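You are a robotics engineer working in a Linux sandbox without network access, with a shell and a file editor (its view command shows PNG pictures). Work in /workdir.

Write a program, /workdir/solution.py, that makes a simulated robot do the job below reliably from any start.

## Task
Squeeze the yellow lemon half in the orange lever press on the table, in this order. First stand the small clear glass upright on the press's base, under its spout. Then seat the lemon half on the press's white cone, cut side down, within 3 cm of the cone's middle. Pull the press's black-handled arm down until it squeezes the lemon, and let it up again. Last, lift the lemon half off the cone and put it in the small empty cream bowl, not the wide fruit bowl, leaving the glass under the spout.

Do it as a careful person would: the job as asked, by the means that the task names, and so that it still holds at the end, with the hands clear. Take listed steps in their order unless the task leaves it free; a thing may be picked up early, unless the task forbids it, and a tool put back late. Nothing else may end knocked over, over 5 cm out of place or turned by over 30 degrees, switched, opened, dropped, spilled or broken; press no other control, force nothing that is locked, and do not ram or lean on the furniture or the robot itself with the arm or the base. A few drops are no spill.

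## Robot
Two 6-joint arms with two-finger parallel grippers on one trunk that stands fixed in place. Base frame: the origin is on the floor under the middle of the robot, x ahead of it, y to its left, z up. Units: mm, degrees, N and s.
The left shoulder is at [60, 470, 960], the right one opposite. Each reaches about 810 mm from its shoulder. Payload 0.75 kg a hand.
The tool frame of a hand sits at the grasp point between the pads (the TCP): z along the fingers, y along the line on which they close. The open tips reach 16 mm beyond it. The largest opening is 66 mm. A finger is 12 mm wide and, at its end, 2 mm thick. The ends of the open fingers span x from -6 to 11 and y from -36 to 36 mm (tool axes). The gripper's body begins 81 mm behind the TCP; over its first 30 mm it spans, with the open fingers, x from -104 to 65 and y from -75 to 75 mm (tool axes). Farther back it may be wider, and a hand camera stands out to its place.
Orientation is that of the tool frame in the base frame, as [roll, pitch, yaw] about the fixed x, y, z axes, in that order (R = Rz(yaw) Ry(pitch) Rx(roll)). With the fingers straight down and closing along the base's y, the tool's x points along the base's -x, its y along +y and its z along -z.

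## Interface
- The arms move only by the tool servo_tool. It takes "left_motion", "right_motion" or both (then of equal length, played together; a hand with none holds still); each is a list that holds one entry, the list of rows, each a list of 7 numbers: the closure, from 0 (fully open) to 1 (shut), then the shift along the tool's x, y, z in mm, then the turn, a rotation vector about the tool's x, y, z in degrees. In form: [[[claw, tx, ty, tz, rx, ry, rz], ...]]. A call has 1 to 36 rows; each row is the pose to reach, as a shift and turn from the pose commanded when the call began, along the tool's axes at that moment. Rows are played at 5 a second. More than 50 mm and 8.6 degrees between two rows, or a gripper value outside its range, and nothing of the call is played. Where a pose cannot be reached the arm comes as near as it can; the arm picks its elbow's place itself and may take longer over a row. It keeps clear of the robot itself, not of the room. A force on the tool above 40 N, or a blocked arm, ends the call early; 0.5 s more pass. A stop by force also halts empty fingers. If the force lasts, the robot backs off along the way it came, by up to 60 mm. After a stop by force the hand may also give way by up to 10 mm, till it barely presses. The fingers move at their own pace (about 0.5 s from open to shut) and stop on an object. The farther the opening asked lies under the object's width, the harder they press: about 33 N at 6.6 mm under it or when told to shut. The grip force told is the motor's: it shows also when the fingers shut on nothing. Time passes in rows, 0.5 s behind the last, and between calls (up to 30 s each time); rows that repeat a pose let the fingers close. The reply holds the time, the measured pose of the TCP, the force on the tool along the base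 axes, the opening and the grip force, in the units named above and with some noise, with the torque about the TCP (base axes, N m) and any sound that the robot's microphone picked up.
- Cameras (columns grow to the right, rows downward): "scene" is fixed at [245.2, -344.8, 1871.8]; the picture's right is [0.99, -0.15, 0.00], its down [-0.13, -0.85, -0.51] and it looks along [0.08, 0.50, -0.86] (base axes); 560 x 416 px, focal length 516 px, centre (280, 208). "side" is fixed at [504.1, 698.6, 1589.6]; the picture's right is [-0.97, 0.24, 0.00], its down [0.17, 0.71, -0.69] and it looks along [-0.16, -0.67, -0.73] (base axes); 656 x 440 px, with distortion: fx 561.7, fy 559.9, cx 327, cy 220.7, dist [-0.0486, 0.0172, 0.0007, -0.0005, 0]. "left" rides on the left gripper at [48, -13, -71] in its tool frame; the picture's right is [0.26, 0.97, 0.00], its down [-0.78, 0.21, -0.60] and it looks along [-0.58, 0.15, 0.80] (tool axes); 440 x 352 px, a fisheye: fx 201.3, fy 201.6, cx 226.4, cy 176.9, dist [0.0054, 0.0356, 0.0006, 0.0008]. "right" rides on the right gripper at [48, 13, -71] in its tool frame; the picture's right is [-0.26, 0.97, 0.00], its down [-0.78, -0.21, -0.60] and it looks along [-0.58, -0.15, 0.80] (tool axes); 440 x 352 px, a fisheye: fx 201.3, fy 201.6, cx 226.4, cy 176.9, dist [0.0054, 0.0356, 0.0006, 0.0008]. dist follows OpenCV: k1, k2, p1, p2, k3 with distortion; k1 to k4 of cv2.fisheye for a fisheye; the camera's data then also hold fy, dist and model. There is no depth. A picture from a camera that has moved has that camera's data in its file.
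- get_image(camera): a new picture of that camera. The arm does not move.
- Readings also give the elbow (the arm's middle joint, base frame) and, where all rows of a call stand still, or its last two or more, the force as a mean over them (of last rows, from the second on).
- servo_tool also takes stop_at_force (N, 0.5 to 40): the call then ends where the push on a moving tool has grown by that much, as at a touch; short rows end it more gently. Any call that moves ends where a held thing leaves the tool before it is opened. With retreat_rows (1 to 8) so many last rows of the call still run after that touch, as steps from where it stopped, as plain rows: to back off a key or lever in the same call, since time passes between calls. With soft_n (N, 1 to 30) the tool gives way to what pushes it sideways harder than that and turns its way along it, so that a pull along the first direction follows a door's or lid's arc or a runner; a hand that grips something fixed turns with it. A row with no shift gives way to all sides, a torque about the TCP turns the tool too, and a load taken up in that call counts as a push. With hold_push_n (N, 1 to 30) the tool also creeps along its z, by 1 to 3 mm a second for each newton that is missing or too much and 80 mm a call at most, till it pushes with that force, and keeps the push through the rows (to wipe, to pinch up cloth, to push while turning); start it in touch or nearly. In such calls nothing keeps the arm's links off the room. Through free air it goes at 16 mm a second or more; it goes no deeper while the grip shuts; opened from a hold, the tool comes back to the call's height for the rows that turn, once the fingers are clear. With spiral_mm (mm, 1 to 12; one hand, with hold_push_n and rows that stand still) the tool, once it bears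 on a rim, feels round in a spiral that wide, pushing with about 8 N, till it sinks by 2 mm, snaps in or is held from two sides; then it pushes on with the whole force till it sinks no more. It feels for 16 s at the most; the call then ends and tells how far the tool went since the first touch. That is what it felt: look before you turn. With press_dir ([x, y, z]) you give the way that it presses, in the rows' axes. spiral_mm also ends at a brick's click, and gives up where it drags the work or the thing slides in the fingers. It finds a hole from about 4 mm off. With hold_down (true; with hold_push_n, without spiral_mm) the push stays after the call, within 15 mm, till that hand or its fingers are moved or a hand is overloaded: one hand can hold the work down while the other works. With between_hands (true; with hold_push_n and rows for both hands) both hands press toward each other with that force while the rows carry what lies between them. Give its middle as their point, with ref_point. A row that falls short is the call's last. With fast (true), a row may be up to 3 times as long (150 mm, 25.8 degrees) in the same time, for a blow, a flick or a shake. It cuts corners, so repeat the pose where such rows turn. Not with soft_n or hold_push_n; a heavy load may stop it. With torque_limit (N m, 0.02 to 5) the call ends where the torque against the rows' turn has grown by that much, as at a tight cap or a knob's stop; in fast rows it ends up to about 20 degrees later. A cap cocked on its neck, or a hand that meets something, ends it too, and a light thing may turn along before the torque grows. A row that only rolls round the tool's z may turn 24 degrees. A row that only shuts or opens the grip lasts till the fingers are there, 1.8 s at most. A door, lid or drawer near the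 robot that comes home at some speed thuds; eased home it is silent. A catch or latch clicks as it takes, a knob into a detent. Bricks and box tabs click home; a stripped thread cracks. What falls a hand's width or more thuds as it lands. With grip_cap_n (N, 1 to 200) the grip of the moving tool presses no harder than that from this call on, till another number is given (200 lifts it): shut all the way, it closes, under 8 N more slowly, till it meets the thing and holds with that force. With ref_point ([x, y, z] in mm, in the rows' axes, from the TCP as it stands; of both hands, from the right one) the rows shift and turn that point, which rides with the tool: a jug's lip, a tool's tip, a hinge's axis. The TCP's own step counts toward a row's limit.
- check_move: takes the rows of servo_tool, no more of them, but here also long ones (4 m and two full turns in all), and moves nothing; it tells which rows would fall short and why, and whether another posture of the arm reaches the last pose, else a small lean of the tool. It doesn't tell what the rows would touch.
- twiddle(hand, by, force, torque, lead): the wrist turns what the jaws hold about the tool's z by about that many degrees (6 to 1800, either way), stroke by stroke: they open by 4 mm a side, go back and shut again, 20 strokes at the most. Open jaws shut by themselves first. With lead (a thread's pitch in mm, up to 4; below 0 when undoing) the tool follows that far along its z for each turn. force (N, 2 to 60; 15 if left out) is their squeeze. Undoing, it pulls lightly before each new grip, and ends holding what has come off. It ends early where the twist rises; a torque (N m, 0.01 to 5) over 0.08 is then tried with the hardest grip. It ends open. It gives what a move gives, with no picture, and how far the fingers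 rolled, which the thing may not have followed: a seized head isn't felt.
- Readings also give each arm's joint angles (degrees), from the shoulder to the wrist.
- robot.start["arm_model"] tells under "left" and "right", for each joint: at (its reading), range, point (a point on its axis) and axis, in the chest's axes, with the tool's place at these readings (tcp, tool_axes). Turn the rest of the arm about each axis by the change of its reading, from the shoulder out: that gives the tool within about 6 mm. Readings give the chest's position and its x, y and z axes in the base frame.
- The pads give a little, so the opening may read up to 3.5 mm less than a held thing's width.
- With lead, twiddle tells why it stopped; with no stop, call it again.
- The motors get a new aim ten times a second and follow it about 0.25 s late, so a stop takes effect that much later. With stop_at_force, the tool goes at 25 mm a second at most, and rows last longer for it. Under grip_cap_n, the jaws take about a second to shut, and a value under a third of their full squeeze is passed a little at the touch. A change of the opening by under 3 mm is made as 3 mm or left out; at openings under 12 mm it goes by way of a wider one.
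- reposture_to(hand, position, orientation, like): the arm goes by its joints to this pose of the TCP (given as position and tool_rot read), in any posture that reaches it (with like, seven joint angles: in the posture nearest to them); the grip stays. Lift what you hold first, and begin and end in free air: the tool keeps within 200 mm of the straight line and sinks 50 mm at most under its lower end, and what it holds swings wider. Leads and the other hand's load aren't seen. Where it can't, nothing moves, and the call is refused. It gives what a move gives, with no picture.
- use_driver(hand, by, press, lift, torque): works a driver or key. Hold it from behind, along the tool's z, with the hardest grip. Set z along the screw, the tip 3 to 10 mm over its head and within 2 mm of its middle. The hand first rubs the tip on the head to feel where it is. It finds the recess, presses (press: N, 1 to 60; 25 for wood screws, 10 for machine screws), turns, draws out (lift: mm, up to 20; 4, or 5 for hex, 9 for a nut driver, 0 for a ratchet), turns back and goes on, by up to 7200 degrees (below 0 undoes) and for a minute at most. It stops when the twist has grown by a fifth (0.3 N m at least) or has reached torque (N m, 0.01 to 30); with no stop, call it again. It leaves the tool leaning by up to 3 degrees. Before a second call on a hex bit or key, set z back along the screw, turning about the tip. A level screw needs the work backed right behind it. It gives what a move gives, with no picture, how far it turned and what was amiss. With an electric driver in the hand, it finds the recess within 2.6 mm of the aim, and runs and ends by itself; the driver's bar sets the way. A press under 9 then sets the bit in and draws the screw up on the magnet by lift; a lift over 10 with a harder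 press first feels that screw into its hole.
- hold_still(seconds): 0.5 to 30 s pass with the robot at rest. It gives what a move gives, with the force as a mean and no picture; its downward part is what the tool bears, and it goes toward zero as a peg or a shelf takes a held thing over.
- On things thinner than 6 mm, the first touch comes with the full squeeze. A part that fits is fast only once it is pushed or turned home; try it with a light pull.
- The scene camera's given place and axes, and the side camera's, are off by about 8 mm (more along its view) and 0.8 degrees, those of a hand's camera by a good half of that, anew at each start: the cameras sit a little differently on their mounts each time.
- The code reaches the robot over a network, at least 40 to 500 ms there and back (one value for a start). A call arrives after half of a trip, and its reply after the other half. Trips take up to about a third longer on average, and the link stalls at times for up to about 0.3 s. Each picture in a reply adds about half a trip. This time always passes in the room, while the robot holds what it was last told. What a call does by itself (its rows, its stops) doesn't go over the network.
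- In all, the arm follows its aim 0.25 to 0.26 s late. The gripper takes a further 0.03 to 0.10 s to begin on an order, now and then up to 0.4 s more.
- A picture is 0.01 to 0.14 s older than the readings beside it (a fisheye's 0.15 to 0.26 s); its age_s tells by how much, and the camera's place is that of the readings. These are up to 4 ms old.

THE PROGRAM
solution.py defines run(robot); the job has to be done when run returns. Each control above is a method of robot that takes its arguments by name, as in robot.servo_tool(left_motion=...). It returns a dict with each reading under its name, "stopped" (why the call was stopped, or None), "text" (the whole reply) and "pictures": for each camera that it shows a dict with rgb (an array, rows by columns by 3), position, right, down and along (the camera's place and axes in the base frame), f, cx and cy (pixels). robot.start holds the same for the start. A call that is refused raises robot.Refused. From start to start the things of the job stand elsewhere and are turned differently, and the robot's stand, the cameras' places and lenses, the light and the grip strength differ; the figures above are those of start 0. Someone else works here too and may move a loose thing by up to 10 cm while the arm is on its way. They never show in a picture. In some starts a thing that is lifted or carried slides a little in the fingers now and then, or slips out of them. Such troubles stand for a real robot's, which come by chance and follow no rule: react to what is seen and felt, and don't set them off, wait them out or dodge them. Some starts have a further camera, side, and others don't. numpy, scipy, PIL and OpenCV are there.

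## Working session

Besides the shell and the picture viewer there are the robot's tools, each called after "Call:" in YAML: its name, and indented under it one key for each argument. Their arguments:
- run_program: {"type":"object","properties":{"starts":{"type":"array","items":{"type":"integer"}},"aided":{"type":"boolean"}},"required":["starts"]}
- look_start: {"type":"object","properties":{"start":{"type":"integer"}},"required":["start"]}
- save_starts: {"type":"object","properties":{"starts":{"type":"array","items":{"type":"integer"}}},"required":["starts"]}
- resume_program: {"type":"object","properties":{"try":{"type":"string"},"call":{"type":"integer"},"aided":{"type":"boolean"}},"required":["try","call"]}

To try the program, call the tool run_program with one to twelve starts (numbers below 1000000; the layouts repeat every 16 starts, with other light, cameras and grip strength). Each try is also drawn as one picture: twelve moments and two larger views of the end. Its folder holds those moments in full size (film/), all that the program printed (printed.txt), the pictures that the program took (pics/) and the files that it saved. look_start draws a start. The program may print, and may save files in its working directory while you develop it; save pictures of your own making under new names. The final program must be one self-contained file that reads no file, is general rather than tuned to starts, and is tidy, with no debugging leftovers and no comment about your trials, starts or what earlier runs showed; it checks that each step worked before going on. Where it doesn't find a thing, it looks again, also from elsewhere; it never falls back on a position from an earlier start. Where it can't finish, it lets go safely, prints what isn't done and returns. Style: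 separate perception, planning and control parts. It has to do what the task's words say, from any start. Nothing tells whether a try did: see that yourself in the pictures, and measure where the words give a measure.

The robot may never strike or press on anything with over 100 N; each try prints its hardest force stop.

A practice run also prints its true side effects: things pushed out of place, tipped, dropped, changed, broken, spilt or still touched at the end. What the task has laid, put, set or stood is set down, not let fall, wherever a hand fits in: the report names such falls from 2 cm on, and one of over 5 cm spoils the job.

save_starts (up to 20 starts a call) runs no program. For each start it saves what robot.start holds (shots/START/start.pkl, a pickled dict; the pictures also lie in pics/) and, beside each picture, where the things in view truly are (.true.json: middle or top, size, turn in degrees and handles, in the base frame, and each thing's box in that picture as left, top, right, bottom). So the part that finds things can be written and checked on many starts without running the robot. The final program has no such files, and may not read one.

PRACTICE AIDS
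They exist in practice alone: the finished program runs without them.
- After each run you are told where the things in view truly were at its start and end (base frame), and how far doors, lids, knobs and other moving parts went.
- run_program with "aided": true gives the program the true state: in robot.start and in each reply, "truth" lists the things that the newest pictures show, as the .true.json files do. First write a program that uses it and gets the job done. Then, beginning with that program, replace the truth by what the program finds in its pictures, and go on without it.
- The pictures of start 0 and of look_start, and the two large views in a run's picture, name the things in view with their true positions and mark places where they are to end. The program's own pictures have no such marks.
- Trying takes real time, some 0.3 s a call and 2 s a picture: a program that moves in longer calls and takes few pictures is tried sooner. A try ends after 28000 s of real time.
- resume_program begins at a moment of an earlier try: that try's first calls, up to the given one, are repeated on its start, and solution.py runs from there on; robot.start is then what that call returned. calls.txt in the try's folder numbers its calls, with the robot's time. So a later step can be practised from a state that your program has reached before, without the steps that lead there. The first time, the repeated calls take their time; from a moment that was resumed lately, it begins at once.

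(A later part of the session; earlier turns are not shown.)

```bash
cd /workdir; cat src/c_survey.py src/d_track.py
```

```text
# ======================================================================================
# Perception: finding the things in a whole picture
# ======================================================================================

class Survey:
    """Searches one picture for the things, on level grids laid over the robot's reach."""

    CELL = 3.0
    XS, YS = np.arange(150.0, 900.0, CELL), np.arange(-650.0, 850.0, CELL)

    def __init__(self, camera, hidden=None):
        self.camera, self.hidden = camera, hidden
        self.grid = np.stack(np.meshgrid(self.XS, self.YS, indexing="ij"), -1)
        colour, seen = self._level(0.0)
        red, green, blue = np.moveaxis(colour, 2, 0)
        saturation = (red - blue) / (red + blue + 20)
        warm = seen & (red > 45) & (saturation > 0.33) & (red - green > 0.35 * (red - blue)) & (green > blue)
        count, labels, stats, _ = cv2.connectedComponentsWithStats(self._opened(warm, 9).astype(np.uint8))
        self.table = self.bare = np.zeros(seen.shape, bool)
        self.wood = np.array([140.0, 85.0, 40.0])
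        if count > 1:
            areas = stats[1:, cv2.CC_STAT_AREA]
            self.bare = np.isin(labels, 1 + np.flatnonzero(areas > 0.2 * areas.max()))
            hull = cv2.convexHull(np.argwhere(self.bare)[:, ::-1].astype(np.int32))
            self.table = cv2.fillConvexPoly(np.zeros(seen.shape, np.uint8), hull, 1).astype(bool)
            self.wood = np.median(colour[self.bare], 0)

    def _level(self, height):
        """The picture as it falls on the level plane at height above the table."""
        points = np.concatenate([self.grid, np.full(self.grid.shape[:2] + (1,), TABLE_Z + height)], -1)
        pixels = self.camera.project(points).astype(np.float32)
        seen = self.camera.frames(pixels, 1) & (self.camera.pose.inward(points)[..., 2] > 0)
        colour = cv2.remap(self.camera.rgb, pixels[..., 0], pixels[..., 1], cv2.INTER_LINEAR)
        return cv2.GaussianBlur(colour, (0, 0), 0.7), seen

    def _kernel(self, outer, inner=0.0):
        reach = int(outer / self.CELL)
        radius = np.hypot(*np.mgrid[-reach:reach + 1, -reach:reach + 1]) * self.CELL
        return ((radius <= outer) & (radius >= inner)).astype(np.uint8)

    def _opened(self, mask, radius):
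        return cv2.morphologyEx(mask.astype(np.uint8), cv2.MORPH_OPEN, self._kernel(radius)).astype(bool)

    def _share(self, mask, outer, inner=0.0):
        kernel = self._kernel(outer, inner).astype(np.float32)
        return cv2.filter2D(mask.astype(np.float32), -1, kernel / kernel.sum(), borderType=cv2.BORDER_CONSTANT)

    def _peaks(self, merit, least, count=3):
        """Places on or right beside the table where merit peaks, the best first."""
        merit = np.where(self._share(self.table, 30) > 0.15, cv2.GaussianBlur(merit, (0, 0), 1.0), -1.0)
        places = []
        while len(places) < count and merit.max() > least:
            place = self.grid[np.unravel_index(merit.argmax(), merit.shape)]
            places.append(Pose(np.r_[place, TABLE_Z]))
            merit[np.linalg.norm(self.grid - place, axis=-1) < 45] = -1.0
        return places

    def _pale(self, height):
        colour, seen = self._level(height)
        red, green, blue = np.moveaxis(colour, 2, 0)
        return seen & (green > 0.8 * red) & (blue > 0.45 * red) & (green < 1.12 * red) & (green > 0.9 * self.wood[1])

    def _orange(self, height):
        colour, seen = self._level(height)
        return seen & (colour[..., 0] - colour[..., 1] > 1.45 * (self.wood[0] - self.wood[1]))

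    def _fitted(self, shape, pose, spread):
        """The pose of an upright thing, slid and turned until its outline fits the picture."""
        def moved(values):
            return pose.nudged(np.r_[values[:2], 0, 0, 0, values[2]])
        fit = EdgeFitter(lambda values: (self.camera, outline_at(shape, moved(values), self.camera)),
                         spread, self.hidden).solve(guesses=1, tries=400)
        return moved(fit.values), fit

    def press(self):
        """The white cone in its dark funnel, with the orange plate on one side."""
        pale = self._pale(DISC_TOP)
        bright = self._level(DISC_TOP)[0][..., 2]
        merit = self._share(pale, 36) * np.clip(1 - self._share(bright, 58, 46) / (self._share(bright, 36) + 1), 0, 1)
        plate = self._share(self._orange(PLATE_TOP), 45)
        best = None
        for place in self._peaks(merit, 0.15):
            spots = np.rint((place.position[:2] + STAND[0] * heading_ring(90)[:, :2] - self.grid[0, 0]) / self.CELL).astype(int)
            cover = plate[tuple(np.clip(spots, 0, np.array(plate.shape) - 1).T)]
            yaw = 4.0 * gaussian_filter1d(cover, 2, mode="wrap").argmax()
            for lean in (-12, 0, 12):
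                pose, fit = self._fitted(press_outline, Pose(place.position, turn((yaw + lean) * UP)), [5, 5, 8])
                if fit.agrees(35, 0.4) and (best is None or fit.score > best[0]):
                    best = fit.score, pose

    def lemons(self, height=0.0):
        """Round, evenly yellow patches of the lemon's size; height is that of what it lies on."""
        colour, seen = self._level(height + LEMON_HEIGHT / 3)
        red, green, blue = np.moveaxis(colour, 2, 0)
        yellow = seen & (green > 0.76 * red) & (green < 1.12 * red) & (blue < 0.5 * green) & (green > 45)
        merit = self._share(yellow, 27) - self._share(yellow, 54, 42)
        return [place.shifted(height * UP) for place in self._peaks(merit, 0.5)]

    def bowls(self):
        """Pale discs of the small bowl's size; the fruit bowl is pale beyond that size too."""
        pale = self._pale(BOWL_HEIGHT)
        merit = self._share(pale, 56, 34) - self._share(pale, 82, 68)
        fits = [self._fitted(bowl_outline, place, [6, 6, 0.01]) for place in self._peaks(merit, 0.45)]
        return [Pose(pose.position) for pose, fit in fits if fit.agrees(18, 0.55)]

    def glasses(self):
        """Places where the wood's colour is veiled in grey over a glass's height, the likeliest first."""
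        wood = (self.wood[0] - self.wood[2]) / (self.wood[0] + self.wood[2] + 20)
        inside, around = [], []
        for height, radius in ((5, 22), (45, 26), (85, 30)):
            colour, seen = self._level(height)
            red, green, blue = np.moveaxis(colour, 2, 0)
            saturation = (red - blue) / (red + blue + 20) / wood
            brightness = green / self.wood[1]
            veiled = (seen & (saturation > 0.2) & (red - green > 0.4 * (red - blue)) & (red - green < 0.8 * (red - blue))
                      & (brightness > 0.35) & (brightness < 1.45))
            veil = veiled * np.clip((0.9 - saturation) / 0.15, 0, 1)
            inside.append(self._share(veil, radius))
            around.append(self._share(veil, 70, 52))
        merit = np.mean(inside, 0) - np.mean(around, 0)
        return self._peaks(merit * (self._share(self.table, 40) > 0.8), 0.25)

    def clutter(self):
        """Level places of whatever is not bare wood, as far as it may stand up from the table."""
        colour, seen = self._level(20.0)
        red, green, blue = np.moveaxis(colour, 2, 0)
        other = seen & self.table & ((red - green < 0.38 * (red - blue)) | (blue > 0.8 * red)) & (colour.max(2) > 50)
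        other = self._opened(cv2.morphologyEx(other.astype(np.uint8), cv2.MORPH_CLOSE, self._kernel(6)), 9)
        return self.grid[::3, ::3][other[::3, ::3]]

    def free_spots(self):
        """Places with a hand's width of bare wood around them."""
        free = self._share(self.bare, 48) > 0.98
        return [Pose(np.r_[place, TABLE_Z]) for place in self.grid[::8, ::8][free[::8, ::8]]]

    def candidates(self, name):
        return {"glass": self.glasses, "lemon": self.lemons, "bowl": self.bowls}[name]()


# ======================================================================================
# Perception: what a hand's camera tells
# ======================================================================================

class HandEye:
    """How a hand's camera sits on it, and how far the hand truly lies from its readings."""

    def __init__(self, read, picture):
        self.given_mount = read.inverse().then(Camera(picture).pose)
        self.mount_shifts = []
        self.bias, self.fixed_at = np.zeros(6), None

    def forget(self):
        self.bias, self.fixed_at = np.zeros(6), None

    @property
    def mount(self):
        return self.given_mount.shifted(np.median(self.mount_shifts or [np.zeros(3)], 0))

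    def true_pose(self, read):
        return read.nudged(self.bias)

    def read_pose(self, true):
        return true.nudged(-self.bias)

    def doubt(self, read):
        """How far the bias may have changed since the press was last seen."""
        if self.fixed_at is None:
            return np.repeat([14.0, 2.5], 3)
        way = (np.linalg.norm(read.position - self.fixed_at.position) / 250
               + np.linalg.norm(turn_vector(read.axes @ self.fixed_at.axes.T)) / 50)
        return np.repeat(np.array([1.5, 0.4]) + min(way, 1.0) * np.array([5.0, 1.5]), 3)


class HandView:
    """One picture of a hand's camera.  Making it updates the hand's mount and bias.

    lemon is where the lemon is expected in the tool's frame, or None; it may hide other things.
    """

    SHAPES = {"glass": glass_outline, "lemon": lemon_outline, "bowl": bowl_outline}

    def __init__(self, eye, picture, opening, press, lemon):
        self.eye, self.opening, self.press, self.lemon = eye, opening, press, lemon
        self.picture = Camera(picture)
        self.read = self.picture.pose.then(eye.given_mount.inverse())
        if opening > FULL_OPENING - 2 and (lemon is None or np.linalg.norm(lemon.position) > 70):
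            self._fit_fingers()
        self.sees_press = self._fit_press()

    @property
    def tool(self):
        return self.eye.true_pose(self.read)

    @property
    def camera(self):
        return self.picture.at(self.tool.then(self.eye.mount))

    def _hider(self, press=False, lemon=False):
        """Tells which samples the fingers hide and, if asked, the press and the lemon."""
        mount = self.eye.mount

        def hidden(camera, outline):
            points = mount.outward(camera.pose.inward(outline.points))
            covered = behind_fingers(points, mount.position, self.opening)
            if lemon and self.lemon is not None:
                covered |= behind_lemon(self.lemon.inward(points), self.lemon.inward(mount.position))
            if press:
                covered |= behind_press(self.press.inward(outline.points), self.press.inward(camera.pose.position))
            return covered
        return hidden

    def _fit_fingers(self):
        fingers = finger_outline(self.opening)
        fit = EdgeFitter(lambda shift: (self.picture.at(self.eye.given_mount.shifted(shift)), fingers),
                         [5, 3, 5]).solve(tries=600)
        if fit.agrees(38, 0.7):
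            self.eye.mount_shifts.append(fit.values)

    def _fit_press(self):
        mount = self.eye.mount

        def scene(change):
            camera = self.picture.at(self.read.nudged(self.eye.bias + change).then(mount))
            return camera, outline_at(press_outline, self.press, camera)
        fitter = EdgeFitter(scene, self.eye.doubt(self.read), self._hider(lemon=True))
        fit = fitter.solve(guesses=4, tries=4000)
        if not fit.agrees(20 if self.eye.fixed_at else 40, 0.55):
            return False
        self.eye.bias = self.eye.bias + fitter.refine(fit.values, exact=True).values
        self.eye.fixed_at = self.read
        return True

    def locate(self, name, place, spread):
        """Where an upright thing near place stands, as this hand has to reach for it; None if it is not there."""
        camera, shape = self.camera, self.SHAPES[name]
        height_spread = 1.5 if self.sees_press else self.eye.doubt(self.read)[2]
        fitter = EdgeFitter(lambda shift: (camera, outline_at(shape, place.shifted(shift), camera)),
                            [spread, spread, height_spread], self._hider(press=True, lemon=name != "lemon"))
        fit = fitter.solve()
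        if not fit.agrees(18, 0.55):
            return None
        if name != "glass":
            fit = fitter.refine(fit.values, exact=True)
        self.eye.bias[2] -= fit.values[2]
        return place.shifted(fit.values * [1, 1, 0])

    def search(self, name, place):
        """Like locate, but also farther away, for a thing that has been moved."""
        found = self.locate(name, place, 10.0)
        if found is None:
            for candidate in Survey(self.camera, self._hider(lemon=name != "lemon")).candidates(name):
                if found is None and candidate.distance(place) < 150:
                    found = self.locate(name, candidate, 12.0)
        return found

    def lemon_pose(self, guesses, shift=3.0, lean=6.0):
        """The place and lean of the lemon, starting from the guess that fits best; None if none does."""
        camera, spin = self.camera, turn((azimuth_of(self.tool.axes[:, 1]) - 90) * UP)
        shape = functools.partial(lemon_outline, squash=LEMON_SQUASH * (self.opening < 2 * LEMON_RADIUS))

        def moved(guess, values):
            middle = Pose(guess.outward(LEMON_MIDDLE), turn_onto(guess.axes[:, 2]) @ spin)
            return middle.then(Pose(values[:3], turn([*values[3:], 0]))).then(Pose(-LEMON_MIDDLE))

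        def attempt(guess):
            fitter = EdgeFitter(lambda values: (camera, outline_at(shape, moved(guess, values), camera)),
                                [shift] * 3 + [lean] * 2, self._hider(press=True))
            return fitter.solve(guesses=2, tries=1000), fitter, guess
        fit, fitter, guess = max(map(attempt, guesses), key=lambda result: result[0].score)
        if not fit.agrees(20, 0.6):
            return None
        pose = moved(guess, fitter.refine(fit.values, exact=True).values)
        return Pose(pose.position, turn_onto(pose.axes[:, 2]))

    def lemon_on_press(self):
        """The lemon on the cone, or leaning in the funnel on whichever side; None if it is on neither."""
        seated = self.lemon_pose([Pose(self.press.outward(CONE_TOP * UP))], lean=3.0)
        if seated is not None:
            return seated
        return self.lemon_pose([Pose(self.press.position + radius * outward + height * UP,
                                     turn(38 * np.cross(UP, outward)))
                                for radius, height in ((32, 171), (14, 182)) for outward in heading_ring(12)], 6.0, 9.0)

    def cone_top(self):
        """The top of the cone by its white disc alone, which is the most exact from close by; None if it is hidden."""
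        camera = self.camera
        fit = EdgeFitter(lambda shift: (camera, outline_at(disc_outline, self.press.shifted(shift), camera)),
                         [1.5] * 3, self._hider(lemon=True)).refine(np.zeros(3), exact=True)
        return self.press.outward(CONE_TOP * UP) + fit.values if fit.agrees(25, 0.55) else None
```

```bash
cd /workdir; cat src/e_plan.py
```

```text
# ======================================================================================
# Planning: the arm's kinematics and the room that it has
# ======================================================================================

class Kinematics:
    """Joint angles: waist, rise of the upper arm, bend of the elbow, and roll, pitch and twist of the wrist."""

    LOW = np.array([-150.0, 11.0, 20.0, -166.0, 12.0, -168.0])
    HIGH = np.array([150.0, 160.0, 150.0, 166.0, 120.0, 168.0])
    MARGIN_WEIGHTS = np.array([1.0, 2.0, 0.7, 0.7, 1.0, 0.7])
    TOOL_IN_HAND = np.array([[0.0, 0.0, 1.0], [0.0, 1.0, 0.0], [-1.0, 0.0, 0.0]])

    def __init__(self, model, chest):
        points = np.array(model["point"], float)
        self.shoulder = points[1] + chest
        self.upper = np.linalg.norm(points[3] - points[1])
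        self.fore = np.linalg.norm(points[5] - points[3])
        self.hand = np.linalg.norm(model["tcp"] - points[5])

    @staticmethod
    def _forearm_axes(joints):
        return turn([0, 0, joints[0]]) @ turn([0, joints[2] - joints[1], 0])

    def elbow(self, joints):
        rise = np.radians(joints[1])
        return self.shoulder + self.upper * (np.cos(rise) * heading(joints[0]) + np.sin(rise) * UP)

    def pose(self, joints):
        forearm = self._forearm_axes(joints)
        hand = forearm @ turn([joints[3], 0, 0]) @ turn([0, joints[4], 0]) @ turn([joints[5], 0, 0])
        return Pose(self.elbow(joints) + self.fore * forearm[:, 0] + self.hand * hand[:, 0], hand @ self.TOOL_IN_HAND)

    def joints(self, pose):
        """The posture with the elbow up and the wrist pitched forward; stretched out if pose is too far."""
        reach = pose.position - self.hand * pose.axes[:, 2] - self.shoulder
        cosine = (reach @ reach - self.upper ** 2 - self.fore ** 2) / (2 * self.upper * self.fore)
        bend = np.arccos(np.clip(cosine, -1, 1))
        rise = (np.arctan2(reach[2], np.hypot(reach[0], reach[1]))
                + np.arctan2(self.fore * np.sin(bend), self.upper + self.fore * np.cos(bend)))
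        arm = [azimuth_of(reach), np.degrees(rise), np.degrees(bend)]
        wrist = self._forearm_axes(arm).T @ pose.axes @ self.TOOL_IN_HAND.T
        return np.r_[arm, np.degrees([np.arctan2(wrist[1, 0], -wrist[2, 0]), np.arccos(np.clip(wrist[0, 0], -1, 1)),
                                      np.arctan2(wrist[0, 1], wrist[0, 2])])]

    def margin(self, path):
        """How far a path of postures stays from the limits; below zero it cannot be followed."""
        path = np.atleast_2d(path)
        if len(path) > 1 and np.abs(np.diff(path, axis=0)).max() > 90:
            return -1.0
        return np.min(np.minimum(path - self.LOW, self.HIGH - path) * self.MARGIN_WEIGHTS)


@dataclass
class Layout:
    """Where the things are believed to be; glass, lemon and bowl by the middle of their undersides."""
    press: Pose
    glass: Pose = None
    lemon: Pose = None
    bowl: Pose = None
    clutter: np.ndarray = field(default_factory=lambda: np.zeros((0, 2)))
    free_spots: list = field(default_factory=list)

    @property
    def stand(self):
        return Pose(self.press.outward(STAND))

    @property
    def cone(self):
        return Pose(self.press.outward(CONE_TOP * UP))

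    def supported(self, place):
        """Place, upright on the plate or on the table under it."""
        x, y, _ = self.press.inward(place.position)
        on_plate = PLATE_FRONT < x < PLATE_BACK and abs(y) < PLATE_SIDE
        return Pose(np.r_[place.position[:2], TABLE_Z + on_plate * PLATE_TOP])

    @staticmethod
    def on_press(lemon):
        return lemon.position[2] > TABLE_Z + 100

    def seated(self, lemon):
        return lemon is not None and lemon.distance(self.cone) < 8 and lemon.lean < 15

    def lever(self, lean):
        """The lever's frame at a lean from the vertical: origin at the pivot, z along the lever, y along the hinge."""
        return self.press.then(Pose(PIVOT, turn([0, -lean, 0])))


def box_distance(points, low, high):
    beyond = np.maximum(np.subtract(low, points), np.subtract(points, high))
    return np.linalg.norm(np.maximum(beyond, 0), axis=-1) + np.minimum(beyond.max(-1), 0)


def section(points):
    """Radius and height of points about the z axis."""
    return np.stack([np.hypot(points[..., 0], points[..., 1]), points[..., 2]], -1)


def drum_distance(points, radius, low, high):
    return box_distance(section(points), [-radius, low], [radius, high])


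def rod_distance(points, start, end, radius):
    along = end - start
    share = np.clip((points - start) @ along / (along @ along), 0, 1)
    return np.linalg.norm(points - start - share[..., None] * along, axis=-1) - radius


def bowl_distance(points):
    return np.min([rod_distance(section(points), start, end, 2.5) for start, end in zip(BOWL_WALL, BOWL_WALL[1:])], 0)


def cone_distance(points):
    radius, height = np.moveaxis(section(points), -1, 0)
    return np.maximum(0.83 * (height - CONE_TOP) + 0.55 * (radius - 3), radius - DISC_RADIUS)


class Room:
    """Distances to the things of a layout, except those that a move is meant to touch."""

    PLATFORM = [-400.0, -900.0, 785.0], [185.0, 900.0, 835.0]
    CLUTTER_HEIGHT = 42.0

    def __init__(self, layout, ignore=()):
        self.layout, self.ignore = layout, ignore
        self.clutter = cKDTree(layout.clutter) if len(layout.clutter) else None

    def distances(self, points, platform_shift=0.0):
        layout = self.layout
        local, lever = layout.press.inward(points), layout.lever(LEVER_REST).inward(points)
        parts = {
            "table": lambda: points[..., 2] - TABLE_Z,
            "platform": lambda: box_distance(points - platform_shift, *self.PLATFORM),
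            "plate": lambda: box_distance(local, [PLATE_FRONT, -PLATE_SIDE, 0], [PLATE_BACK, PLATE_SIDE, PLATE_TOP]),
            "body": lambda: drum_distance(local, 61, 0, FUNNEL_FLOOR),
            "funnel": lambda: box_distance(section(local), [62, FUNNEL_FLOOR], [FUNNEL_RADIUS, FUNNEL_TOP]),
            "cone": lambda: np.maximum(cone_distance(local), FUNNEL_FLOOR - local[..., 2]),
            "spout": lambda: rod_distance(local, SPOUT_ROOT, SPOUT_TIP, 7.5),
            "post": lambda: rod_distance(local, PIVOT * [1, 0, 0], PIVOT, 18),
            "lever": lambda: np.minimum(rod_distance(lever, 0 * UP, LEVER_LENGTH * UP, 11),
                                        box_distance(lever, [-26, -24, 58], [0, 24, 108]))}
        if layout.glass is not None:
            parts["glass"] = lambda: drum_distance(layout.glass.inward(points), GLASS_RIM + 1, 0, GLASS_HEIGHT)
        if layout.lemon is not None:
            parts["lemon"] = lambda: drum_distance(layout.lemon.inward(points), LEMON_RADIUS, 0, LEMON_HEIGHT)
        if layout.bowl is not None:
            parts["bowl"] = lambda: bowl_distance(layout.bowl.inward(points))
        return np.min([distance() for name, distance in parts.items() if name not in self.ignore], 0)

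    def clutter_distance(self, points):
        above = points[..., 2] - TABLE_Z - self.CLUTTER_HEIGHT
        low = above < 20
        if self.clutter is None or not low.any():
            return np.inf
        return np.min(np.maximum(self.clutter.query(points[low][:, :2])[0] - 5, above[low]))


def box_points(low, high, step):
    """Points on the faces of a box."""
    axes = [np.linspace(a, b, int(np.ceil((b - a) / step)) + 1) for a, b in zip(low, high)]
    points = np.array(list(itertools.product(*axes)))
    return points[np.any((points == low) | (points == high), 1)]


GRIPPER_BODY = np.r_[box_points([-50, -75, -111], [30, 75, -81], 30), box_points([30, -35, -105], [65, 35, -70], 35),
                     box_points([-112, -25, -135], [-50, 25, -93], 22)]


def hand_points(opening):
    """Points on the wedge-shaped fingers and the gripper's body, in the tool's frame."""
    back, across, out, side = (grid.ravel() for grid in np.meshgrid(
        [0.0, 10, 20, 31, 42, 54, 66, 80], [0, 1], [0, 0.5, 1], [-1, 1]))
    x = np.where(across, 7 + 0.17 * back, -4 - 0.13 * back)
    y = side * (opening / 2 + out * np.minimum(2 + 0.62 * back, 40))
    return np.r_[np.c_[x, y, TIP_REACH - back], GRIPPER_BODY]


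def tool_axes(azimuth, tilt):
    """Fingers that lean by tilt from straight down toward azimuth, and close along a level line."""
    return turn([0, 0, azimuth]) @ turn([0, -tilt, 0]) @ np.diag([-1.0, 1.0, -1.0])


def straight_way(poses, step=22.0, swing=5.0):
    """Poses at short steps along the straight lines through the given ones."""
    way = [poses[0]]
    for start, end in zip(poses, poses[1:]):
        count = int(max(np.linalg.norm(end.position - start.position) / step,
                        np.linalg.norm(turn_vector(end.axes @ start.axes.T)) / swing)) + 1
        way += [start.toward(end, (k + 1) / count) for k in range(count)]
    return way


class Reach:
    """Judges and finds ways for one arm; all poses are true ones."""

    ENOUGH_MARGIN = 14.0

    def __init__(self, kinematics, eye):
        self.kinematics, self.eye = kinematics, eye

    def joints(self, pose):
        return self.kinematics.joints(self.eye.read_pose(pose))

    def pose(self, joints):
        return self.eye.true_pose(self.kinematics.pose(joints))

    def clearance(self, path, room, points):
        """The least distance of the arm from the room and from its clutter, along a path of postures."""
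        shift, spots, links = self.eye.bias[:3], [], []
        for joints in path:
            pose = self.pose(joints)
            wrist = pose.outward(-self.kinematics.hand * UP)
            spots.append(pose.outward(points))
            links.append(np.r_[np.linspace(pose.outward(-135 * UP), wrist, 3),
                               np.linspace(wrist, self.kinematics.elbow(joints) + shift, 8)])
        spots = np.array(spots)
        return (min(room.distances(spots, shift).min(), room.distances(np.array(links), shift).min() - 37),
                room.clutter_distance(spots))

    def merit(self, poses, room, points, enough_clearance=22.0):
        """How well the arm can follow straight lines through poses, from 0 to 1; below 0 it cannot."""
        if self.kinematics.margin([self.joints(pose) for pose in poses[:1]]) < 0:
            return -1.0
        path = [self.joints(pose) for pose in straight_way(poses, 30.0, 12.0)]
        margin = min(self.kinematics.margin(path) / self.ENOUGH_MARGIN, 1.0)
        if margin < 0:
            return -1.0
        clearance, clutter = self.clearance(path, room, points)
        if clearance < 0:
            return -1.0
        return (min(clearance / enough_clearance, 1.0) ** 0.6 * margin ** 0.3
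                * np.interp(clutter, [-15, 12], [0.5, 1.0]))

    def joint_way(self, postures):
        """Postures at short steps along the lines in joint space through the given ones."""
        way = [postures[0]]
        for start, end in zip(postures, postures[1:]):
            count = int(np.max(np.abs(end - start) / [3.0, 3.0, 4.0, 8.0, 5.0, 8.0])) + 1
            way += list(np.linspace(start, end, count + 1)[1:])
        return way

    def _stopovers(self, pose):
        """Postures above pose and drawn back from it, where a way may turn."""
        inward = unit((self.kinematics.shoulder - pose.position) * [1, 1, 0])
        shifts = [rise * UP + back * way for rise, back, way in (
            (70, 0, inward), (0, 90, inward), (60, 70, -heading(0)), (150, 60, inward), (200, 170, inward))]
        postures = [self.joints(pose.shifted(shift)) for shift in shifts]
        return [joints for joints in postures if self.kinematics.margin(joints) > 0]

    def free_way(self, start, goal, room, points):
        """The shortest way of postures from start to goal that keeps clear of the room, or None."""
        end = self.joints(goal)
        cramped = min(self.clearance([joints], room, points)[0] for joints in (start, end))
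        wanted = min(0.8 * cramped, cramped - 2, 30.0)
        routes = [[start] + leave + arrive + [end]
                  for leave in [[]] + [[joints] for joints in self._stopovers(self.pose(start))]
                  for arrive in [[]] + [[joints] for joints in self._stopovers(goal)]]
        best = -np.inf, None
        for way in sorted(map(self.joint_way, routes), key=len):
            clearance, clutter = self.clearance(way, room, points)
            if clearance >= wanted and clutter > 0:
                return way
            best = max(best, (clearance, way), key=lambda entry: entry[0])
        return best[1] if best[0] > min(cramped - 4, 8.0) else None
```

```bash
cd /workdir; cat src/f_grasp.py src/g_arm.py
```

```text
# ======================================================================================
# Planning: how to take hold of each thing and where to let it go
# ======================================================================================

PINCH_OPENING = 30.0
GLASS_SWING = 7.0       # the pinched glass swings its foot about this far away from the hand
AZIMUTHS = np.arange(-130.0, 131.0, 10.0)
LEMON_POINTS = np.concatenate([LEMON_RADIUS * np.cos(angle) * heading_ring(16) + LEMON_HEIGHT * np.sin(angle) * UP
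                               for angle in (0.0, 0.5, 1.0)])


@dataclass
class Plan:
    """A way of true poses that ends in a grip or a release, and its merit; none is possible below 0."""
    merit: float = -1.0
    grasp: "Grasp" = None
    azimuth: float = 0.0
    way: list = None


def best_plan(plans):
    return max(plans, key=lambda plan: plan.merit, default=Plan())


def forward_of(tool):
    """The level direction in which the fingers lean."""
    return unit(np.cross(tool.axes[:, 1], UP))


def backed(tool, back, rise=0.0):
    return tool.shifted(rise * UP - back * forward_of(tool))


@dataclass
class Grasp:
    """The tool's pose relative to the middle of a thing's underside, for the azimuth 0."""
    tool: Pose

    @staticmethod
    def holding(held):
        """The grasp in which a thing lies at the pose held in the tool's frame."""
        tool = held.inverse()
        return Grasp(Pose(np.zeros(3), turn(-azimuth_of(forward_of(tool)) * UP)).then(tool))

    @property
    def tilt(self):
        return np.degrees(np.arctan2(self.tool.axes[0, 2], -self.tool.axes[2, 2]))

    def at(self, place, azimuth):
        return place.then(Pose(np.zeros(3), turn(azimuth * UP))).then(self.tool)


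def overlook_pose(reach, target, swing=0.0):
    """From where the hand's camera has a wide view around a place on the table."""
    offset = (target - reach.kinematics.shoulder) * [1, 1, 0]
    distance, azimuth = np.linalg.norm(offset), azimuth_of(offset) + swing
    back = max(230.0, distance - 400)
    return Pose(target * [1, 1, 0] + (TABLE_Z + 290) * UP - back * heading(azimuth),
                tool_axes(azimuth, np.degrees(np.arctan2(back + 65, 255)) - 34))


def rim_grasp(tilt, side):
    """A pinch on the glass's wall, with the pads leaning as the wall does."""
    lean = np.degrees(np.arctan2(GLASS_RIM - GLASS_FOOT, GLASS_HEIGHT))
    position = np.array([-4 * np.sin(np.radians(tilt)), side * (GLASS_RIM - 1), GLASS_HEIGHT - 8])
    return Grasp(Pose(position, turn([-side * lean, 0, 0]) @ tool_axes(0, tilt)))


def glass_points(grasp):
    ring = heading_ring(12)
    return grasp.tool.inward(np.concatenate([(GLASS_FOOT + 1 + share * (GLASS_RIM - GLASS_FOOT)) * ring
                                             + share * GLASS_HEIGHT * UP for share in (0, 0.5, 1)]))


def glass_pick_way(grasp, place, azimuth):
    """From where the hand looks at the glass, by a place right above the rim, to the pinch."""
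    pinch = grasp.at(place, azimuth)
    rise = 45 if place.position[2] < TABLE_Z + 5 else 26
    return [backed(pinch, 70, rise + 35), backed(pinch, 12, rise), pinch]


def glass_carry_way(grasp, layout, goal, start, azimuth, lift):
    """From start low over the table to goal, and last down onto it; under the spout it comes in from the front."""
    goal = goal.shifted(-GLASS_SWING * heading(azimuth))
    height = TABLE_Z + lift - goal.position[2]
    lifted = start.shifted((TABLE_Z + lift + grasp.tool.position[2] - start.position[2]) * UP)
    entry = goal.shifted(-42 * layout.press.axes[:, 0] * (goal.position[2] > TABLE_Z + 5))
    return [lifted] + [grasp.at(place.shifted(rise * UP), azimuth)
                       for place, rise in ((entry, height), (entry, 15), (goal, 15), (goal, 0))]


def plan_glass_carry(reach, layout, goal, grasp, start):
    room = Room(layout, ("glass", "table", "plate"))
    points = np.r_[hand_points(4.0), glass_points(grasp)]
    first, best = azimuth_of(forward_of(start)), Plan()
    for azimuth in sorted(AZIMUTHS[np.abs(AZIMUTHS - first) < 75], key=lambda azimuth: abs(azimuth - first)):
        standing = grasp.at(goal, azimuth)
        leaving = reach.merit([standing, standing.drawn_back(60)], room, hand_points(16.0))
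        for lift in (33.0, 54.0):
            liking = (1 - abs(azimuth - first) / 900) * (1 - (lift - 33) / 150)
            if leaving > 0 and leaving * liking > best.merit:
                way = glass_carry_way(grasp, layout, goal, start, azimuth, lift)
                merit = min(leaving, reach.merit(way, room, points)) * liking
                best = best_plan([best, Plan(merit, grasp, azimuth, way)])
    return best


def plan_glass_pick(reach, layout, goal):
    """How to take the glass so that it can be stood at goal."""
    room, points, best = Room(layout, ("glass",)), hand_points(PINCH_OPENING), Plan()
    for tilt, side in itertools.product((38, 46, 30, 22), (-1, 1)):
        grasp = rim_grasp(tilt, side)
        ways = {azimuth: glass_pick_way(grasp, layout.glass, azimuth) for azimuth in AZIMUTHS}
        picks = [Plan(reach.merit(way, room, points), grasp, azimuth, way) for azimuth, way in ways.items()]
        for pick in sorted(picks, key=lambda plan: -plan.merit)[:6]:
            if pick.merit > max(best.merit, 0):
                pick.merit = min(pick.merit, plan_glass_carry(reach, layout, goal, grasp, pick.way[-1]).merit)
                best = best_plan([best, pick])
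    return best


def dome_grasp(tilt, gap=3.5):
    """A grip across the lemon's widest part, with the fingertips gap above its cut face."""
    axes = tool_axes(0, tilt)
    lowest_corner = min((axes @ [x, 0.0, TIP_REACH] for x in (-4.0, 7.0)), key=lambda corner: corner[2])
    return Grasp(Pose(np.array([3.0 * np.sin(np.radians(tilt)) / 0.79, 0.0, gap]) - lowest_corner, axes))


def lemon_pick_way(grasp, place, azimuth):
    grip = grasp.at(place, azimuth)
    if Layout.on_press(place):
        return [backed(grip, 70, 45), backed(grip, 10, 22), grip]
    return [backed(grip, 55, 85), backed(grip, 22, 32), grip]


def plan_lemon_pick(reach, layout, tilts, rate_grasp):
    """How to take the lemon, with one of the tilts to its own axis; rate_grasp(grasp) rates what comes after."""
    room, points, best = Room(layout, ("lemon", "table", "cone")), hand_points(FULL_OPENING), Plan()
    on_press = layout.on_press(layout.lemon)
    for grasp in map(dome_grasp, tilts):
        picks = []
        for azimuth in np.arange(-135.0, 136.0, 5.0):
            way = lemon_pick_way(grasp, layout.lemon, azimuth)
            slant = abs(way[-1].axes[2, 1])
            if slant < 0.3:
                merit = reach.merit(way, room, points, 9.0 if on_press else 22.0) * (1 - slant)
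                picks.append(Plan(merit, grasp, azimuth, way))
        pick = best_plan(picks)
        if pick.merit > max(best.merit, 0):
            pick.merit = min(pick.merit, rate_grasp(grasp))
            best = best_plan([best, pick])
    return best


def plan_lemon_seat(reach, layout, grasp):
    room, points = Room(layout, ("lemon", "cone", "funnel", "body")), hand_points(FULL_OPENING)
    seats = {azimuth: grasp.at(layout.cone, azimuth) for azimuth in AZIMUTHS}
    ways = {azimuth: [backed(seat, 75, 40), backed(seat, 8, 16), seat] for azimuth, seat in seats.items()}
    straight = azimuth_of(layout.cone.position - reach.kinematics.shoulder)
    return best_plan(Plan(reach.merit(way, room, points) * (1 - abs(azimuth - straight) / 400), grasp, azimuth, way)
                     for azimuth, way in ways.items())


def lowest_release(grasp, tilt, in_bowl):
    """The tool at a tilt, as low as it can hold the lemon over a place, and how far the lemon then still sinks."""
    leaning = turn([0, grasp.tilt - tilt, 0])
    lemon = Pose(LEMON_MIDDLE - leaning @ LEMON_MIDDLE, leaning)
    tool = lemon.then(grasp.tool)
    solids = (lemon.outward(LEMON_POINTS), 0.5), (tool.outward(hand_points(FULL_OPENING)), 3.0)
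    distance = bowl_distance if in_bowl else lambda points: points[:, 2]
    height = 70.0
    while all(distance(points + (height - 1) * UP).min() >= spare for points, spare in solids):
        height -= 1
    return Grasp(tool.shifted(height * UP)), height - in_bowl * (BOWL_FLOOR + 1)


def plan_lemon_lay(reach, layout, goal, grasp):
    """How to lay the lemon down at goal, which is the bowl or a spot on the table."""
    room, points, plans = Room(layout, ("lemon", "table", "bowl")), hand_points(FULL_OPENING), []
    for tilt in np.arange(0.0, 56.0, 5.0):
        release, drop = lowest_release(grasp, tilt, goal is layout.bowl)
        if abs(grasp.tilt - tilt) > 42 or drop > 30:
            continue
        plans.append((np.interp(drop, [0, 14, 20, 30], [1.0, 0.85, 0.3, 0.1]), release))
    best, straight = Plan(), azimuth_of(goal.position - reach.kinematics.shoulder)
    for (liking, release), swing in itertools.product(sorted(plans, key=lambda plan: -plan[0]), range(0, 91, 15)):
        for azimuth in {straight - swing, straight + swing}:
            if liking * (1 - swing / 600) > best.merit:
                way = lemon_lay_way(release, goal, azimuth)
                merit = reach.merit(way, room, points) * liking * (1 - swing / 600)
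                best = best_plan([best, Plan(merit, release, azimuth, way)])
    return best


def lemon_lay_way(release, goal, azimuth):
    down = release.at(goal, azimuth)
    return [backed(down, 45, 125), backed(down, 0, 60), down]


def handle_grip(swing, slant, flip):
    """The tool's pose on the handle in the lever's frame; it comes from the side, swung to the front and slanted up."""
    along = turn(swing * UP) @ turn([slant, 0, 0]) @ [0.0, -1.0, 0.0]
    closing = flip * unit(np.cross(UP, along))
    return Pose(HANDLE_AT * UP + 6 * along, np.c_[np.cross(closing, along), closing, along])


def plan_lever(reach, layout):
    """The grip on the handle with which the arm can follow the whole stroke."""
    room, points, plans = Room(layout, ("lever",)), hand_points(FULL_OPENING), []
    for option in itertools.product(np.arange(0, 61, 10), np.arange(0, 51, 10), (-1, 1)):
        grip = handle_grip(*option)
        stroke = [layout.lever(lean).then(grip) for lean in np.linspace(LEVER_REST, 92.0, 7)]
        way = [stroke[0].drawn_back(65), stroke[0]]
        plans.append(Plan(reach.merit(way + stroke[1:], room, points), Grasp(grip), way=way))
    return best_plan(plans)


def spots_by_liking(layout):
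    """Free spots on the table, the nearest to the plate's front corner first."""
    room, corner = Room(layout, ("table",)), Pose(layout.press.outward([PLATE_FRONT - 40, -PLATE_SIDE - 30, 0]))
    spots = [spot for spot in layout.free_spots if room.distances(spot.position[None] + 15 * UP)[0] > 55]
    return sorted(spots, key=corner.distance)


# ======================================================================================
# Control: one arm
# ======================================================================================

class Trouble(Exception):
    """A step did not come off."""


class Arm:
    """Moves a soft arm through true poses.

    Friction makes each joint stop short of its aim, on the side that it came from, so the aim leads
    the joint by half its play in its sense of motion.  The shoulder also sags, and its play grows,
    as the hand reaches out.  trims takes up what remains, for either sense of each joint.
    """

    HALF_PLAY = np.array([0.17, 0.40, 0.42, 0.15, 0.22, 0.15])
    SHOULDER = np.array([0.0, 1.0, 0.0, 0.0, 0.0, 0.0])
    EASE_FROM = np.array([0.3, 0.8, -0.6, 0.5, -0.6, 0.5])
    EASE_RELAX = np.array([0.6, 0.0, 0.6, 0.0, 0.0, 0.0])

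    def __init__(self, robot, side):
        self.robot, self.side = robot, side
        self.kinematics = Kinematics(robot.start["arm_model"][side], np.array(robot.start["chest position"], float))
        self._take(robot.start)
        self.eye = HandEye(self.read, robot.start["pictures"][side])
        self.reach = Reach(self.kinematics, self.eye)
        self.home, self.aim = self.read, self.read
        self.sense, self.trims, self.turning_points = np.zeros(6), np.zeros((2, 6)), self.joints
        self.closure, self.gripping, self.eased_to = 0.0, False, None
        self.lemon = None       # the pose of the lemon in the tool's frame while the hand holds it

    def _take(self, reply):
        axes = Rotation.from_euler("xyz", reply[self.side + "_tool_rot"], degrees=True).as_matrix()
        self.read = Pose(np.array(reply[self.side + "_position"], float), axes)
        self.joints = self.kinematics.joints(self.read)
        self.opening = float(reply[self.side + "_grip_width"])
        self.force = np.array(reply[self.side + "_wrist_force"], float)

    @property
    def pose(self):
        return self.eye.true_pose(self.read)

    def _aim_for(self, joints):
        change = joints - self.turning_points
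        moving = (change * self.sense > 0) | (np.abs(change) > 0.04)
        self.sense = np.where(moving, np.sign(change), self.sense)
        self.turning_points = np.where(moving, joints, self.turning_points)
        return self.kinematics.pose(joints + self._lead(joints, self.sense))

    def _radius(self, joints):
        return np.linalg.norm((self.kinematics.pose(joints).position - self.kinematics.shoulder)[:2])

    def _play_of(self, joints):
        return self.HALF_PLAY + 0.0015 * self._radius(joints) * self.SHOULDER

    def _lead(self, joints, sense):
        """How far the aim has to lie from joints; a sense of 0 gives the middle of the play."""
        sag = (0.0031 * self._radius(joints) - 0.4) * self.SHOULDER
        return sag + sense * self._play_of(joints) + (self.trims[0] * (1 - sense) + self.trims[1] * (1 + sense)) / 2

    def _send(self, aims, **options):
        """Sends the aims in as few calls as their limits allow."""
        aims, self.eased_to = straight_way([self.aim] + aims, 45.0, 7.0)[1:], None
        while aims:
            rows, back = [], self.aim.inverse()
            while aims and len(rows) < 36 and (not rows or np.linalg.norm(rows[-1][4:]) < 100):
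                last = aims.pop(0)
                step = back.then(last)
                rows.append(np.r_[self.closure, step.position, turn_vector(step.axes)].tolist())
            reply = self.robot.servo_tool(**{self.side + "_motion": [rows]}, **options)
            self._take(reply)
            self.aim = last
            if reply["stopped"]:
                self.aim = self.kinematics.pose(self.joints + self._lead(self.joints, np.zeros(6)))
                self.sense = np.zeros(6)
                raise Trouble(f"the {self.side} arm was stopped: {reply['stopped']}")

    def follow(self, path, touching=False, **options):
        """Goes through a path of postures.  With touching, falling short is not taken for sag."""
        if self.kinematics.margin(path[-1]) < -8:
            raise Trouble("a pose is out of reach")
        self.turning_points = self.joints
        aims = [self._aim_for(joints) for joints in path]
        self._send(aims + aims[-1:], **options)
        if not touching:
            self._learn(path[-1])

    def move(self, *poses, step=20.0, **options):
        """Goes along straight lines."""
        self.follow([self.reach.joints(pose) for pose in straight_way([self.pose, *poses], step)[1:]], **options)

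    def travel(self, goal, layout):
        """Goes to goal by some way that is free."""
        points = hand_points(self.opening)
        if self.lemon is not None:
            points = np.r_[points, self.lemon.outward(LEMON_POINTS)]
        way = self.reach.free_way(self.joints, goal, Room(layout, ("lemon",) if self.lemon else ()), points)
        if way is None:
            raise Trouble("there is no free way")
        self.follow(way[1:])

    def ease_to(self, pose):
        """A short, exact move.  Every joint comes in from the same side each time, so that its friction repeats."""
        goal, sense = self.reach.joints(pose), -np.sign(self.EASE_FROM)
        start = goal + self.EASE_FROM
        ramp = [joints + self._lead(joints, sense) for joints in np.linspace(start, goal, 4)]
        rest = ramp[-1] - self.EASE_RELAX * sense * self._play_of(goal)
        aims = [start + self._lead(start, -sense)] * 3 + ramp + [ramp[-1]] * 2 + [rest]
        self._send([self.kinematics.pose(aim) for aim in aims])
        self.sense, self.eased_to = sense, goal

    def nod(self, rise):
        """Raises or lowers the hand by the shoulder alone, while friction holds all other joints where they are."""
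        aim, goal = self.kinematics.joints(self.aim), self.joints.copy()
        self.sense[1] = np.sign(rise)
        aims = []
        for share in np.linspace(0, 1, 3 + int(abs(rise) / 3))[1:]:
            goal[1] = self.joints[1] + share * np.degrees(rise / self._radius(self.joints))
            aim[1] = goal[1] + self._lead(goal, self.sense)[1]
            aims.append(self.kinematics.pose(aim))
        self._send(aims + aims[-1:])

    def relax(self):
        """Takes the aim back to where the arm is, so that it does not spring on when a touch ends."""
        self.sense = np.zeros(6)
        self._send([self.kinematics.pose(self.joints + self._lead(self.joints, self.sense))])

    def _learn(self, goal, gain=1.0):
        shares = np.array([np.interp(self.sense, [-1, 0, 1], weights) for weights in ([0.8, 0, 0.3], [0.3, 0, 0.8])])
        self.trims = np.clip(self.trims + gain * shares * (goal - self.joints), -2.0, 2.0)

    def open_to(self, opening):
        self.closure = float(np.clip(1 - opening / FULL_OPENING, 0, 1))
        self.lemon, self.gripping = None, False
        self._send([self.aim] * 3)

    def grip(self, force):
        self.closure, self.gripping = 1.0, True
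        self._send([self.aim] * 6, grip_cap_n=force)

    def look(self, layout):
        picture = self.robot.get_image(camera=self.side)["pictures"][self.side]
        lemon = self.lemon or (layout.lemon and self.pose.inverse().then(layout.lemon))
        view = HandView(self.eye, picture, self.opening, layout.press, lemon)
        self.read, self.joints = view.read, self.kinematics.joints(view.read)
        if self.eased_to is not None:
            self._learn(self.eased_to, 0.85)
        self.eased_to = None
        return view
```

```bash
cd /workdir; head -260 src/h_job.py
```

```text
# ======================================================================================
# Control: finding things and handling them
# ======================================================================================

class Lost(Trouble):
    """A thing is not where it was believed to be."""

    def __init__(self, name):
        super().__init__(f"the {name} is not where it was")
        self.name = name


class Lookout:
    """Keeps the layout up to date, and looks again from elsewhere for what is missing."""

    def __init__(self, robot, arms):
        self.robot, self.arms = robot, arms
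        self.layout = None
        self.misses = []        # (name, place) where a hand looked in vain

    def _fixed_surveys(self):
        for name in ("scene", "side"):
            if name in self.robot.start["pictures"]:
                yield Survey(Camera(self.robot.get_image(camera=name)["pictures"][name]))

    def _surveys_from_home(self):
        for arm, azimuth in zip(self.arms, (-45, 45)):
            arm.move(Pose(arm.home.position, tool_axes(azimuth, 10)))
            yield Survey(Camera(self.robot.get_image(camera=arm.side)["pictures"][arm.side]))

    def find_press(self):
        for survey in itertools.chain(self._fixed_surveys(), self._surveys_from_home()):
            press = survey.press()
            if press is not None:
                places = {name: next(iter(survey.candidates(name)), None) for name in HandView.SHAPES}
                self.layout = Layout(press, **places)
                self._note_table(survey, np.zeros(3))
                return
        raise Trouble("the press was not found")

    def _note_table(self, survey, shift):
        layout, clutter = self.layout, survey.clutter() + shift[:2]
        for thing in filter(None, (layout.press, layout.glass, layout.lemon, layout.bowl)):
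            clutter = clutter[np.linalg.norm(clutter - thing.position[:2], axis=1) > 65]
        layout.clutter, layout.free_spots = clutter, [spot.shifted(shift) for spot in survey.free_spots()]

    def overlook(self, arm):
        """Shows the press to a hand, which ties its readings to the world."""
        for swing in (0, -25, 25):
            arm.travel(overlook_pose(arm.reach, self.layout.press.position, swing), self.layout)
            view = arm.look(self.layout)
            if view.sees_press:
                return view
        raise Lost("press")

    def park(self, arm):
        if arm.read.distance(arm.home) > 30:
            arm.travel(arm.eye.true_pose(arm.home), self.layout)

    def _surveys(self, around):
        """Ever new views of the table, each with the shift from its own frame to the world."""
        layout = self.layout
        for arm in self.arms:
            self.park(arm)
        for survey in self._fixed_surveys():
            press = survey.press()
            if press is not None and press.distance(layout.press) > 55:
                layout.press = press
                for arm in self.arms:
                    arm.eye.forget()
            yield survey, np.zeros(3) if press is None else layout.press.position - press.position
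        for arm in sorted(self.arms, key=lambda arm: abs(arm.home.position[1] - around.position[1])):
            self.overlook(arm)
            for swing in (0, 25):
                arm.travel(overlook_pose(arm.reach, around.position, swing), layout)
                yield Survey(arm.look(layout).camera), np.zeros(3)
            self.park(arm)

    def find_again(self, name):
        """Searches for a thing anew; places where a hand has already looked for it in vain come last."""
        layout, doubtful = self.layout, []
        last = getattr(layout, name)
        if name == "press":
            next(self._surveys(last))
            return
        if name == "lemon":
            layout.lemon = None
            layout.lemon = self.overlook(self.arms[0]).lemon_on_press()
            if layout.lemon is not None:
                return
        for survey, shift in self._surveys(last or layout.stand):
            for place in (candidate.shifted(shift) for candidate in survey.candidates(name)):
                if name == "glass" and last is not None and place.distance(last) > 190:
                    continue
                misses = sum(missed == name and place.distance(spot) < 25 for missed, spot in self.misses)
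                doubtful.append((misses, len(doubtful), place))
                if not misses:
                    setattr(layout, name, layout.supported(place))
                    self._note_table(survey, shift)
                    return
        if not doubtful:
            raise Trouble(f"the {name} was not found")
        setattr(layout, name, layout.supported(min(doubtful)[2]))

    def see(self, arm, name):
        """Finds a thing with a hand's camera from near by."""
        layout, view = self.layout, arm.look(self.layout)
        place = getattr(layout, name)
        if name == "lemon" and layout.on_press(place):
            seen = view.lemon_on_press()
        else:
            seen = view.search(name, place)
        if seen is None:
            self.misses.append((name, place))
            raise Lost(name)
        setattr(layout, name, seen)
        return seen

    def confirm(self, arm, name):
        """Looks once more from close up; tells whether the thing is still where it was seen."""
        layout, view = self.layout, arm.look(self.layout)
        place = getattr(layout, name)
        if name == "lemon" and layout.on_press(place):
            seen = view.lemon_pose([place], 2.5, 3.0)
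        else:
            seen = view.locate(name, place, 4.0)
        if seen is None or seen.distance(place) > 10:
            return False
        setattr(layout, name, seen)
        return True


class Handling:
    """Takes hold of the glass, the lemon and the lever, and lets go of them."""

    def __init__(self, lookout):
        self.lookout, self.layout = lookout, lookout.layout

    def _come_near(self, arm, name, planner, way_of):
        """Goes to the last stop before a thing, and follows it if it is moved; gives the plan from there on."""
        if arm.eye.fixed_at is None:
            self.lookout.overlook(arm)
        for _ in range(4):
            plan, planned_for = planner(), getattr(self.layout, name)
            if plan.merit < 0:
                raise Trouble(f"the {arm.side} hand cannot get at the {name}")
            arm.travel(plan.way[0], self.layout)
            seen = self.lookout.see(arm, name)
            if seen.distance(planned_for) > 24 or abs(seen.lean - planned_for.lean) > 10:
                continue
            way = way_of(plan.grasp, seen, plan.azimuth)
            if name == "glass":
                arm.open_to(PINCH_OPENING)
            arm.move(way[1], step=14)
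            if self.lookout.confirm(arm, name):
                return replace(plan, way=way_of(plan.grasp, getattr(self.layout, name), plan.azimuth))
            arm.move(way[0], step=14)
            self.lookout.see(arm, name)
        raise Lost(name)

    def carry_glass(self, arm, goal):
        layout = self.layout
        pick = self._come_near(arm, "glass", lambda: plan_glass_pick(arm.reach, layout, goal), glass_pick_way)
        carry = plan_glass_carry(arm.reach, layout, goal, pick.grasp, pick.way[-1])
        if carry.merit < 0:
            raise Trouble("the glass cannot be carried from where it stands")
        try:
            arm.move(pick.way[-1], step=9, touching=True)
            arm.grip(25)
            self._feel_glass(arm)
            for pose, step in zip(carry.way, (8, 12, 8, 8)):
                if arm.pose.distance(pose) > 3:
                    arm.move(pose, step=step)
                    self._feel_glass(arm)
                    arm.look(layout)
        finally:
            self._stand_glass(arm, pick.grasp)
        arm.move(backed(arm.pose, 40, 25))
        self.lookout.see(arm, "glass")

    @staticmethod
    def _feel_glass(arm):
        if not 1.5 < arm.opening < 14:
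            raise Lost("glass")

    def _stand_glass(self, arm, grasp):
        """Stands the glass on what is under it, and draws the hand out."""
        glass = arm.pose.then(grasp.tool.inverse())
        if arm.gripping:
            self.layout.glass = self.layout.supported(glass.shifted(GLASS_SWING * forward_of(arm.pose)))
            if arm.opening > 1.5:
                arm.move(arm.pose.shifted((self.layout.glass.position[2] - glass.position[2] - 1) * UP),
                         step=3, touching=True)
                arm.relax()
            arm.open_to(17)
        arm.move(arm.pose.drawn_back(60), step=10)
        arm.open_to(FULL_OPENING)

    def take_lemon(self, arm, planner):
        layout = self.layout
        plan = self._come_near(arm, "lemon", planner, lemon_pick_way)
        if layout.on_press(layout.lemon):
            self._straddle_lemon(arm, plan)
        else:
            arm.move(plan.way[-1], step=7, touching=True)
        arm.grip(20)
        if not 46 < arm.opening < 63:
            arm.open_to(FULL_OPENING)
            raise Lost("lemon")
        arm.lemon = arm.pose.inverse().then(layout.lemon)
        arm.move(arm.pose.shifted(30 * UP), step=7)
        self.check_lemon(arm)

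    def _straddle_lemon(self, arm, plan):
        """Brings the fingers down on both sides of the lemon on the press, where a brush would topple it."""
        for _ in range(5):
            arm.ease_to(plan.grasp.at(self.layout.lemon, plan.azimuth).shifted(10 * UP))
            if not self.lookout.confirm(arm, "lemon"):
                raise Lost("lemon")
            miss = plan.grasp.at(self.layout.lemon, plan.azimuth).position - arm.pose.position
            if abs(miss @ arm.pose.axes[:, 1]) < 0.9 and abs(miss @ forward_of(arm.pose)) < 2.5:
                break
        arm.nod(miss[2])

    def check_lemon(self, arm):
        """Makes sure that the hand still holds the lemon, and sees how it lies in the fingers."""
        if arm.opening < 40:
            raise Lost("lemon")
        view = arm.look(self.layout)
        seen = view.lemon_pose([view.tool.then(arm.lemon)]) or view.lemon_pose([view.tool.then(arm.lemon)], 7.0, 15.0)
        if seen is not None:
            arm.lemon = view.tool.inverse().then(seen)
        return view, seen

    def seat_lemon(self, arm):
        """Sets the held lemon on the cone and lets go."""
        plan = plan_lemon_seat(arm.reach, self.layout, Grasp.holding(arm.lemon))
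        if plan.merit < 0:
            raise Trouble("the lemon cannot be seated as it is held")
        arm.travel(plan.way[0], self.layout)
        if not self.check_lemon(arm)[0].sees_press:
            raise Lost("press")
        arm.move(self._level_over(arm, self.layout.cone.position + 14 * UP), step=12)
        self._balance_lemon(arm)
        arm.relax()
        arm.open_to(FULL_OPENING)
        self.layout.lemon = self.layout.cone
        arm.nod(16)
        arm.move(backed(arm.pose, 70, 30), step=12)

    @staticmethod
    def _level_over(arm, place):
        """The tool's pose that holds the lemon level with its cut face at place."""
        lemon = arm.pose.then(arm.lemon)
        return Pose(place, turn_onto(lemon.axes[:, 2]).T @ lemon.axes).then(arm.lemon.inverse())

    def _balance_lemon(self, arm):
        """The cone's top is a few millimetres wide, so the lemon has to touch it level and right over its middle."""
        touching = False
        for attempt in range(22):
```

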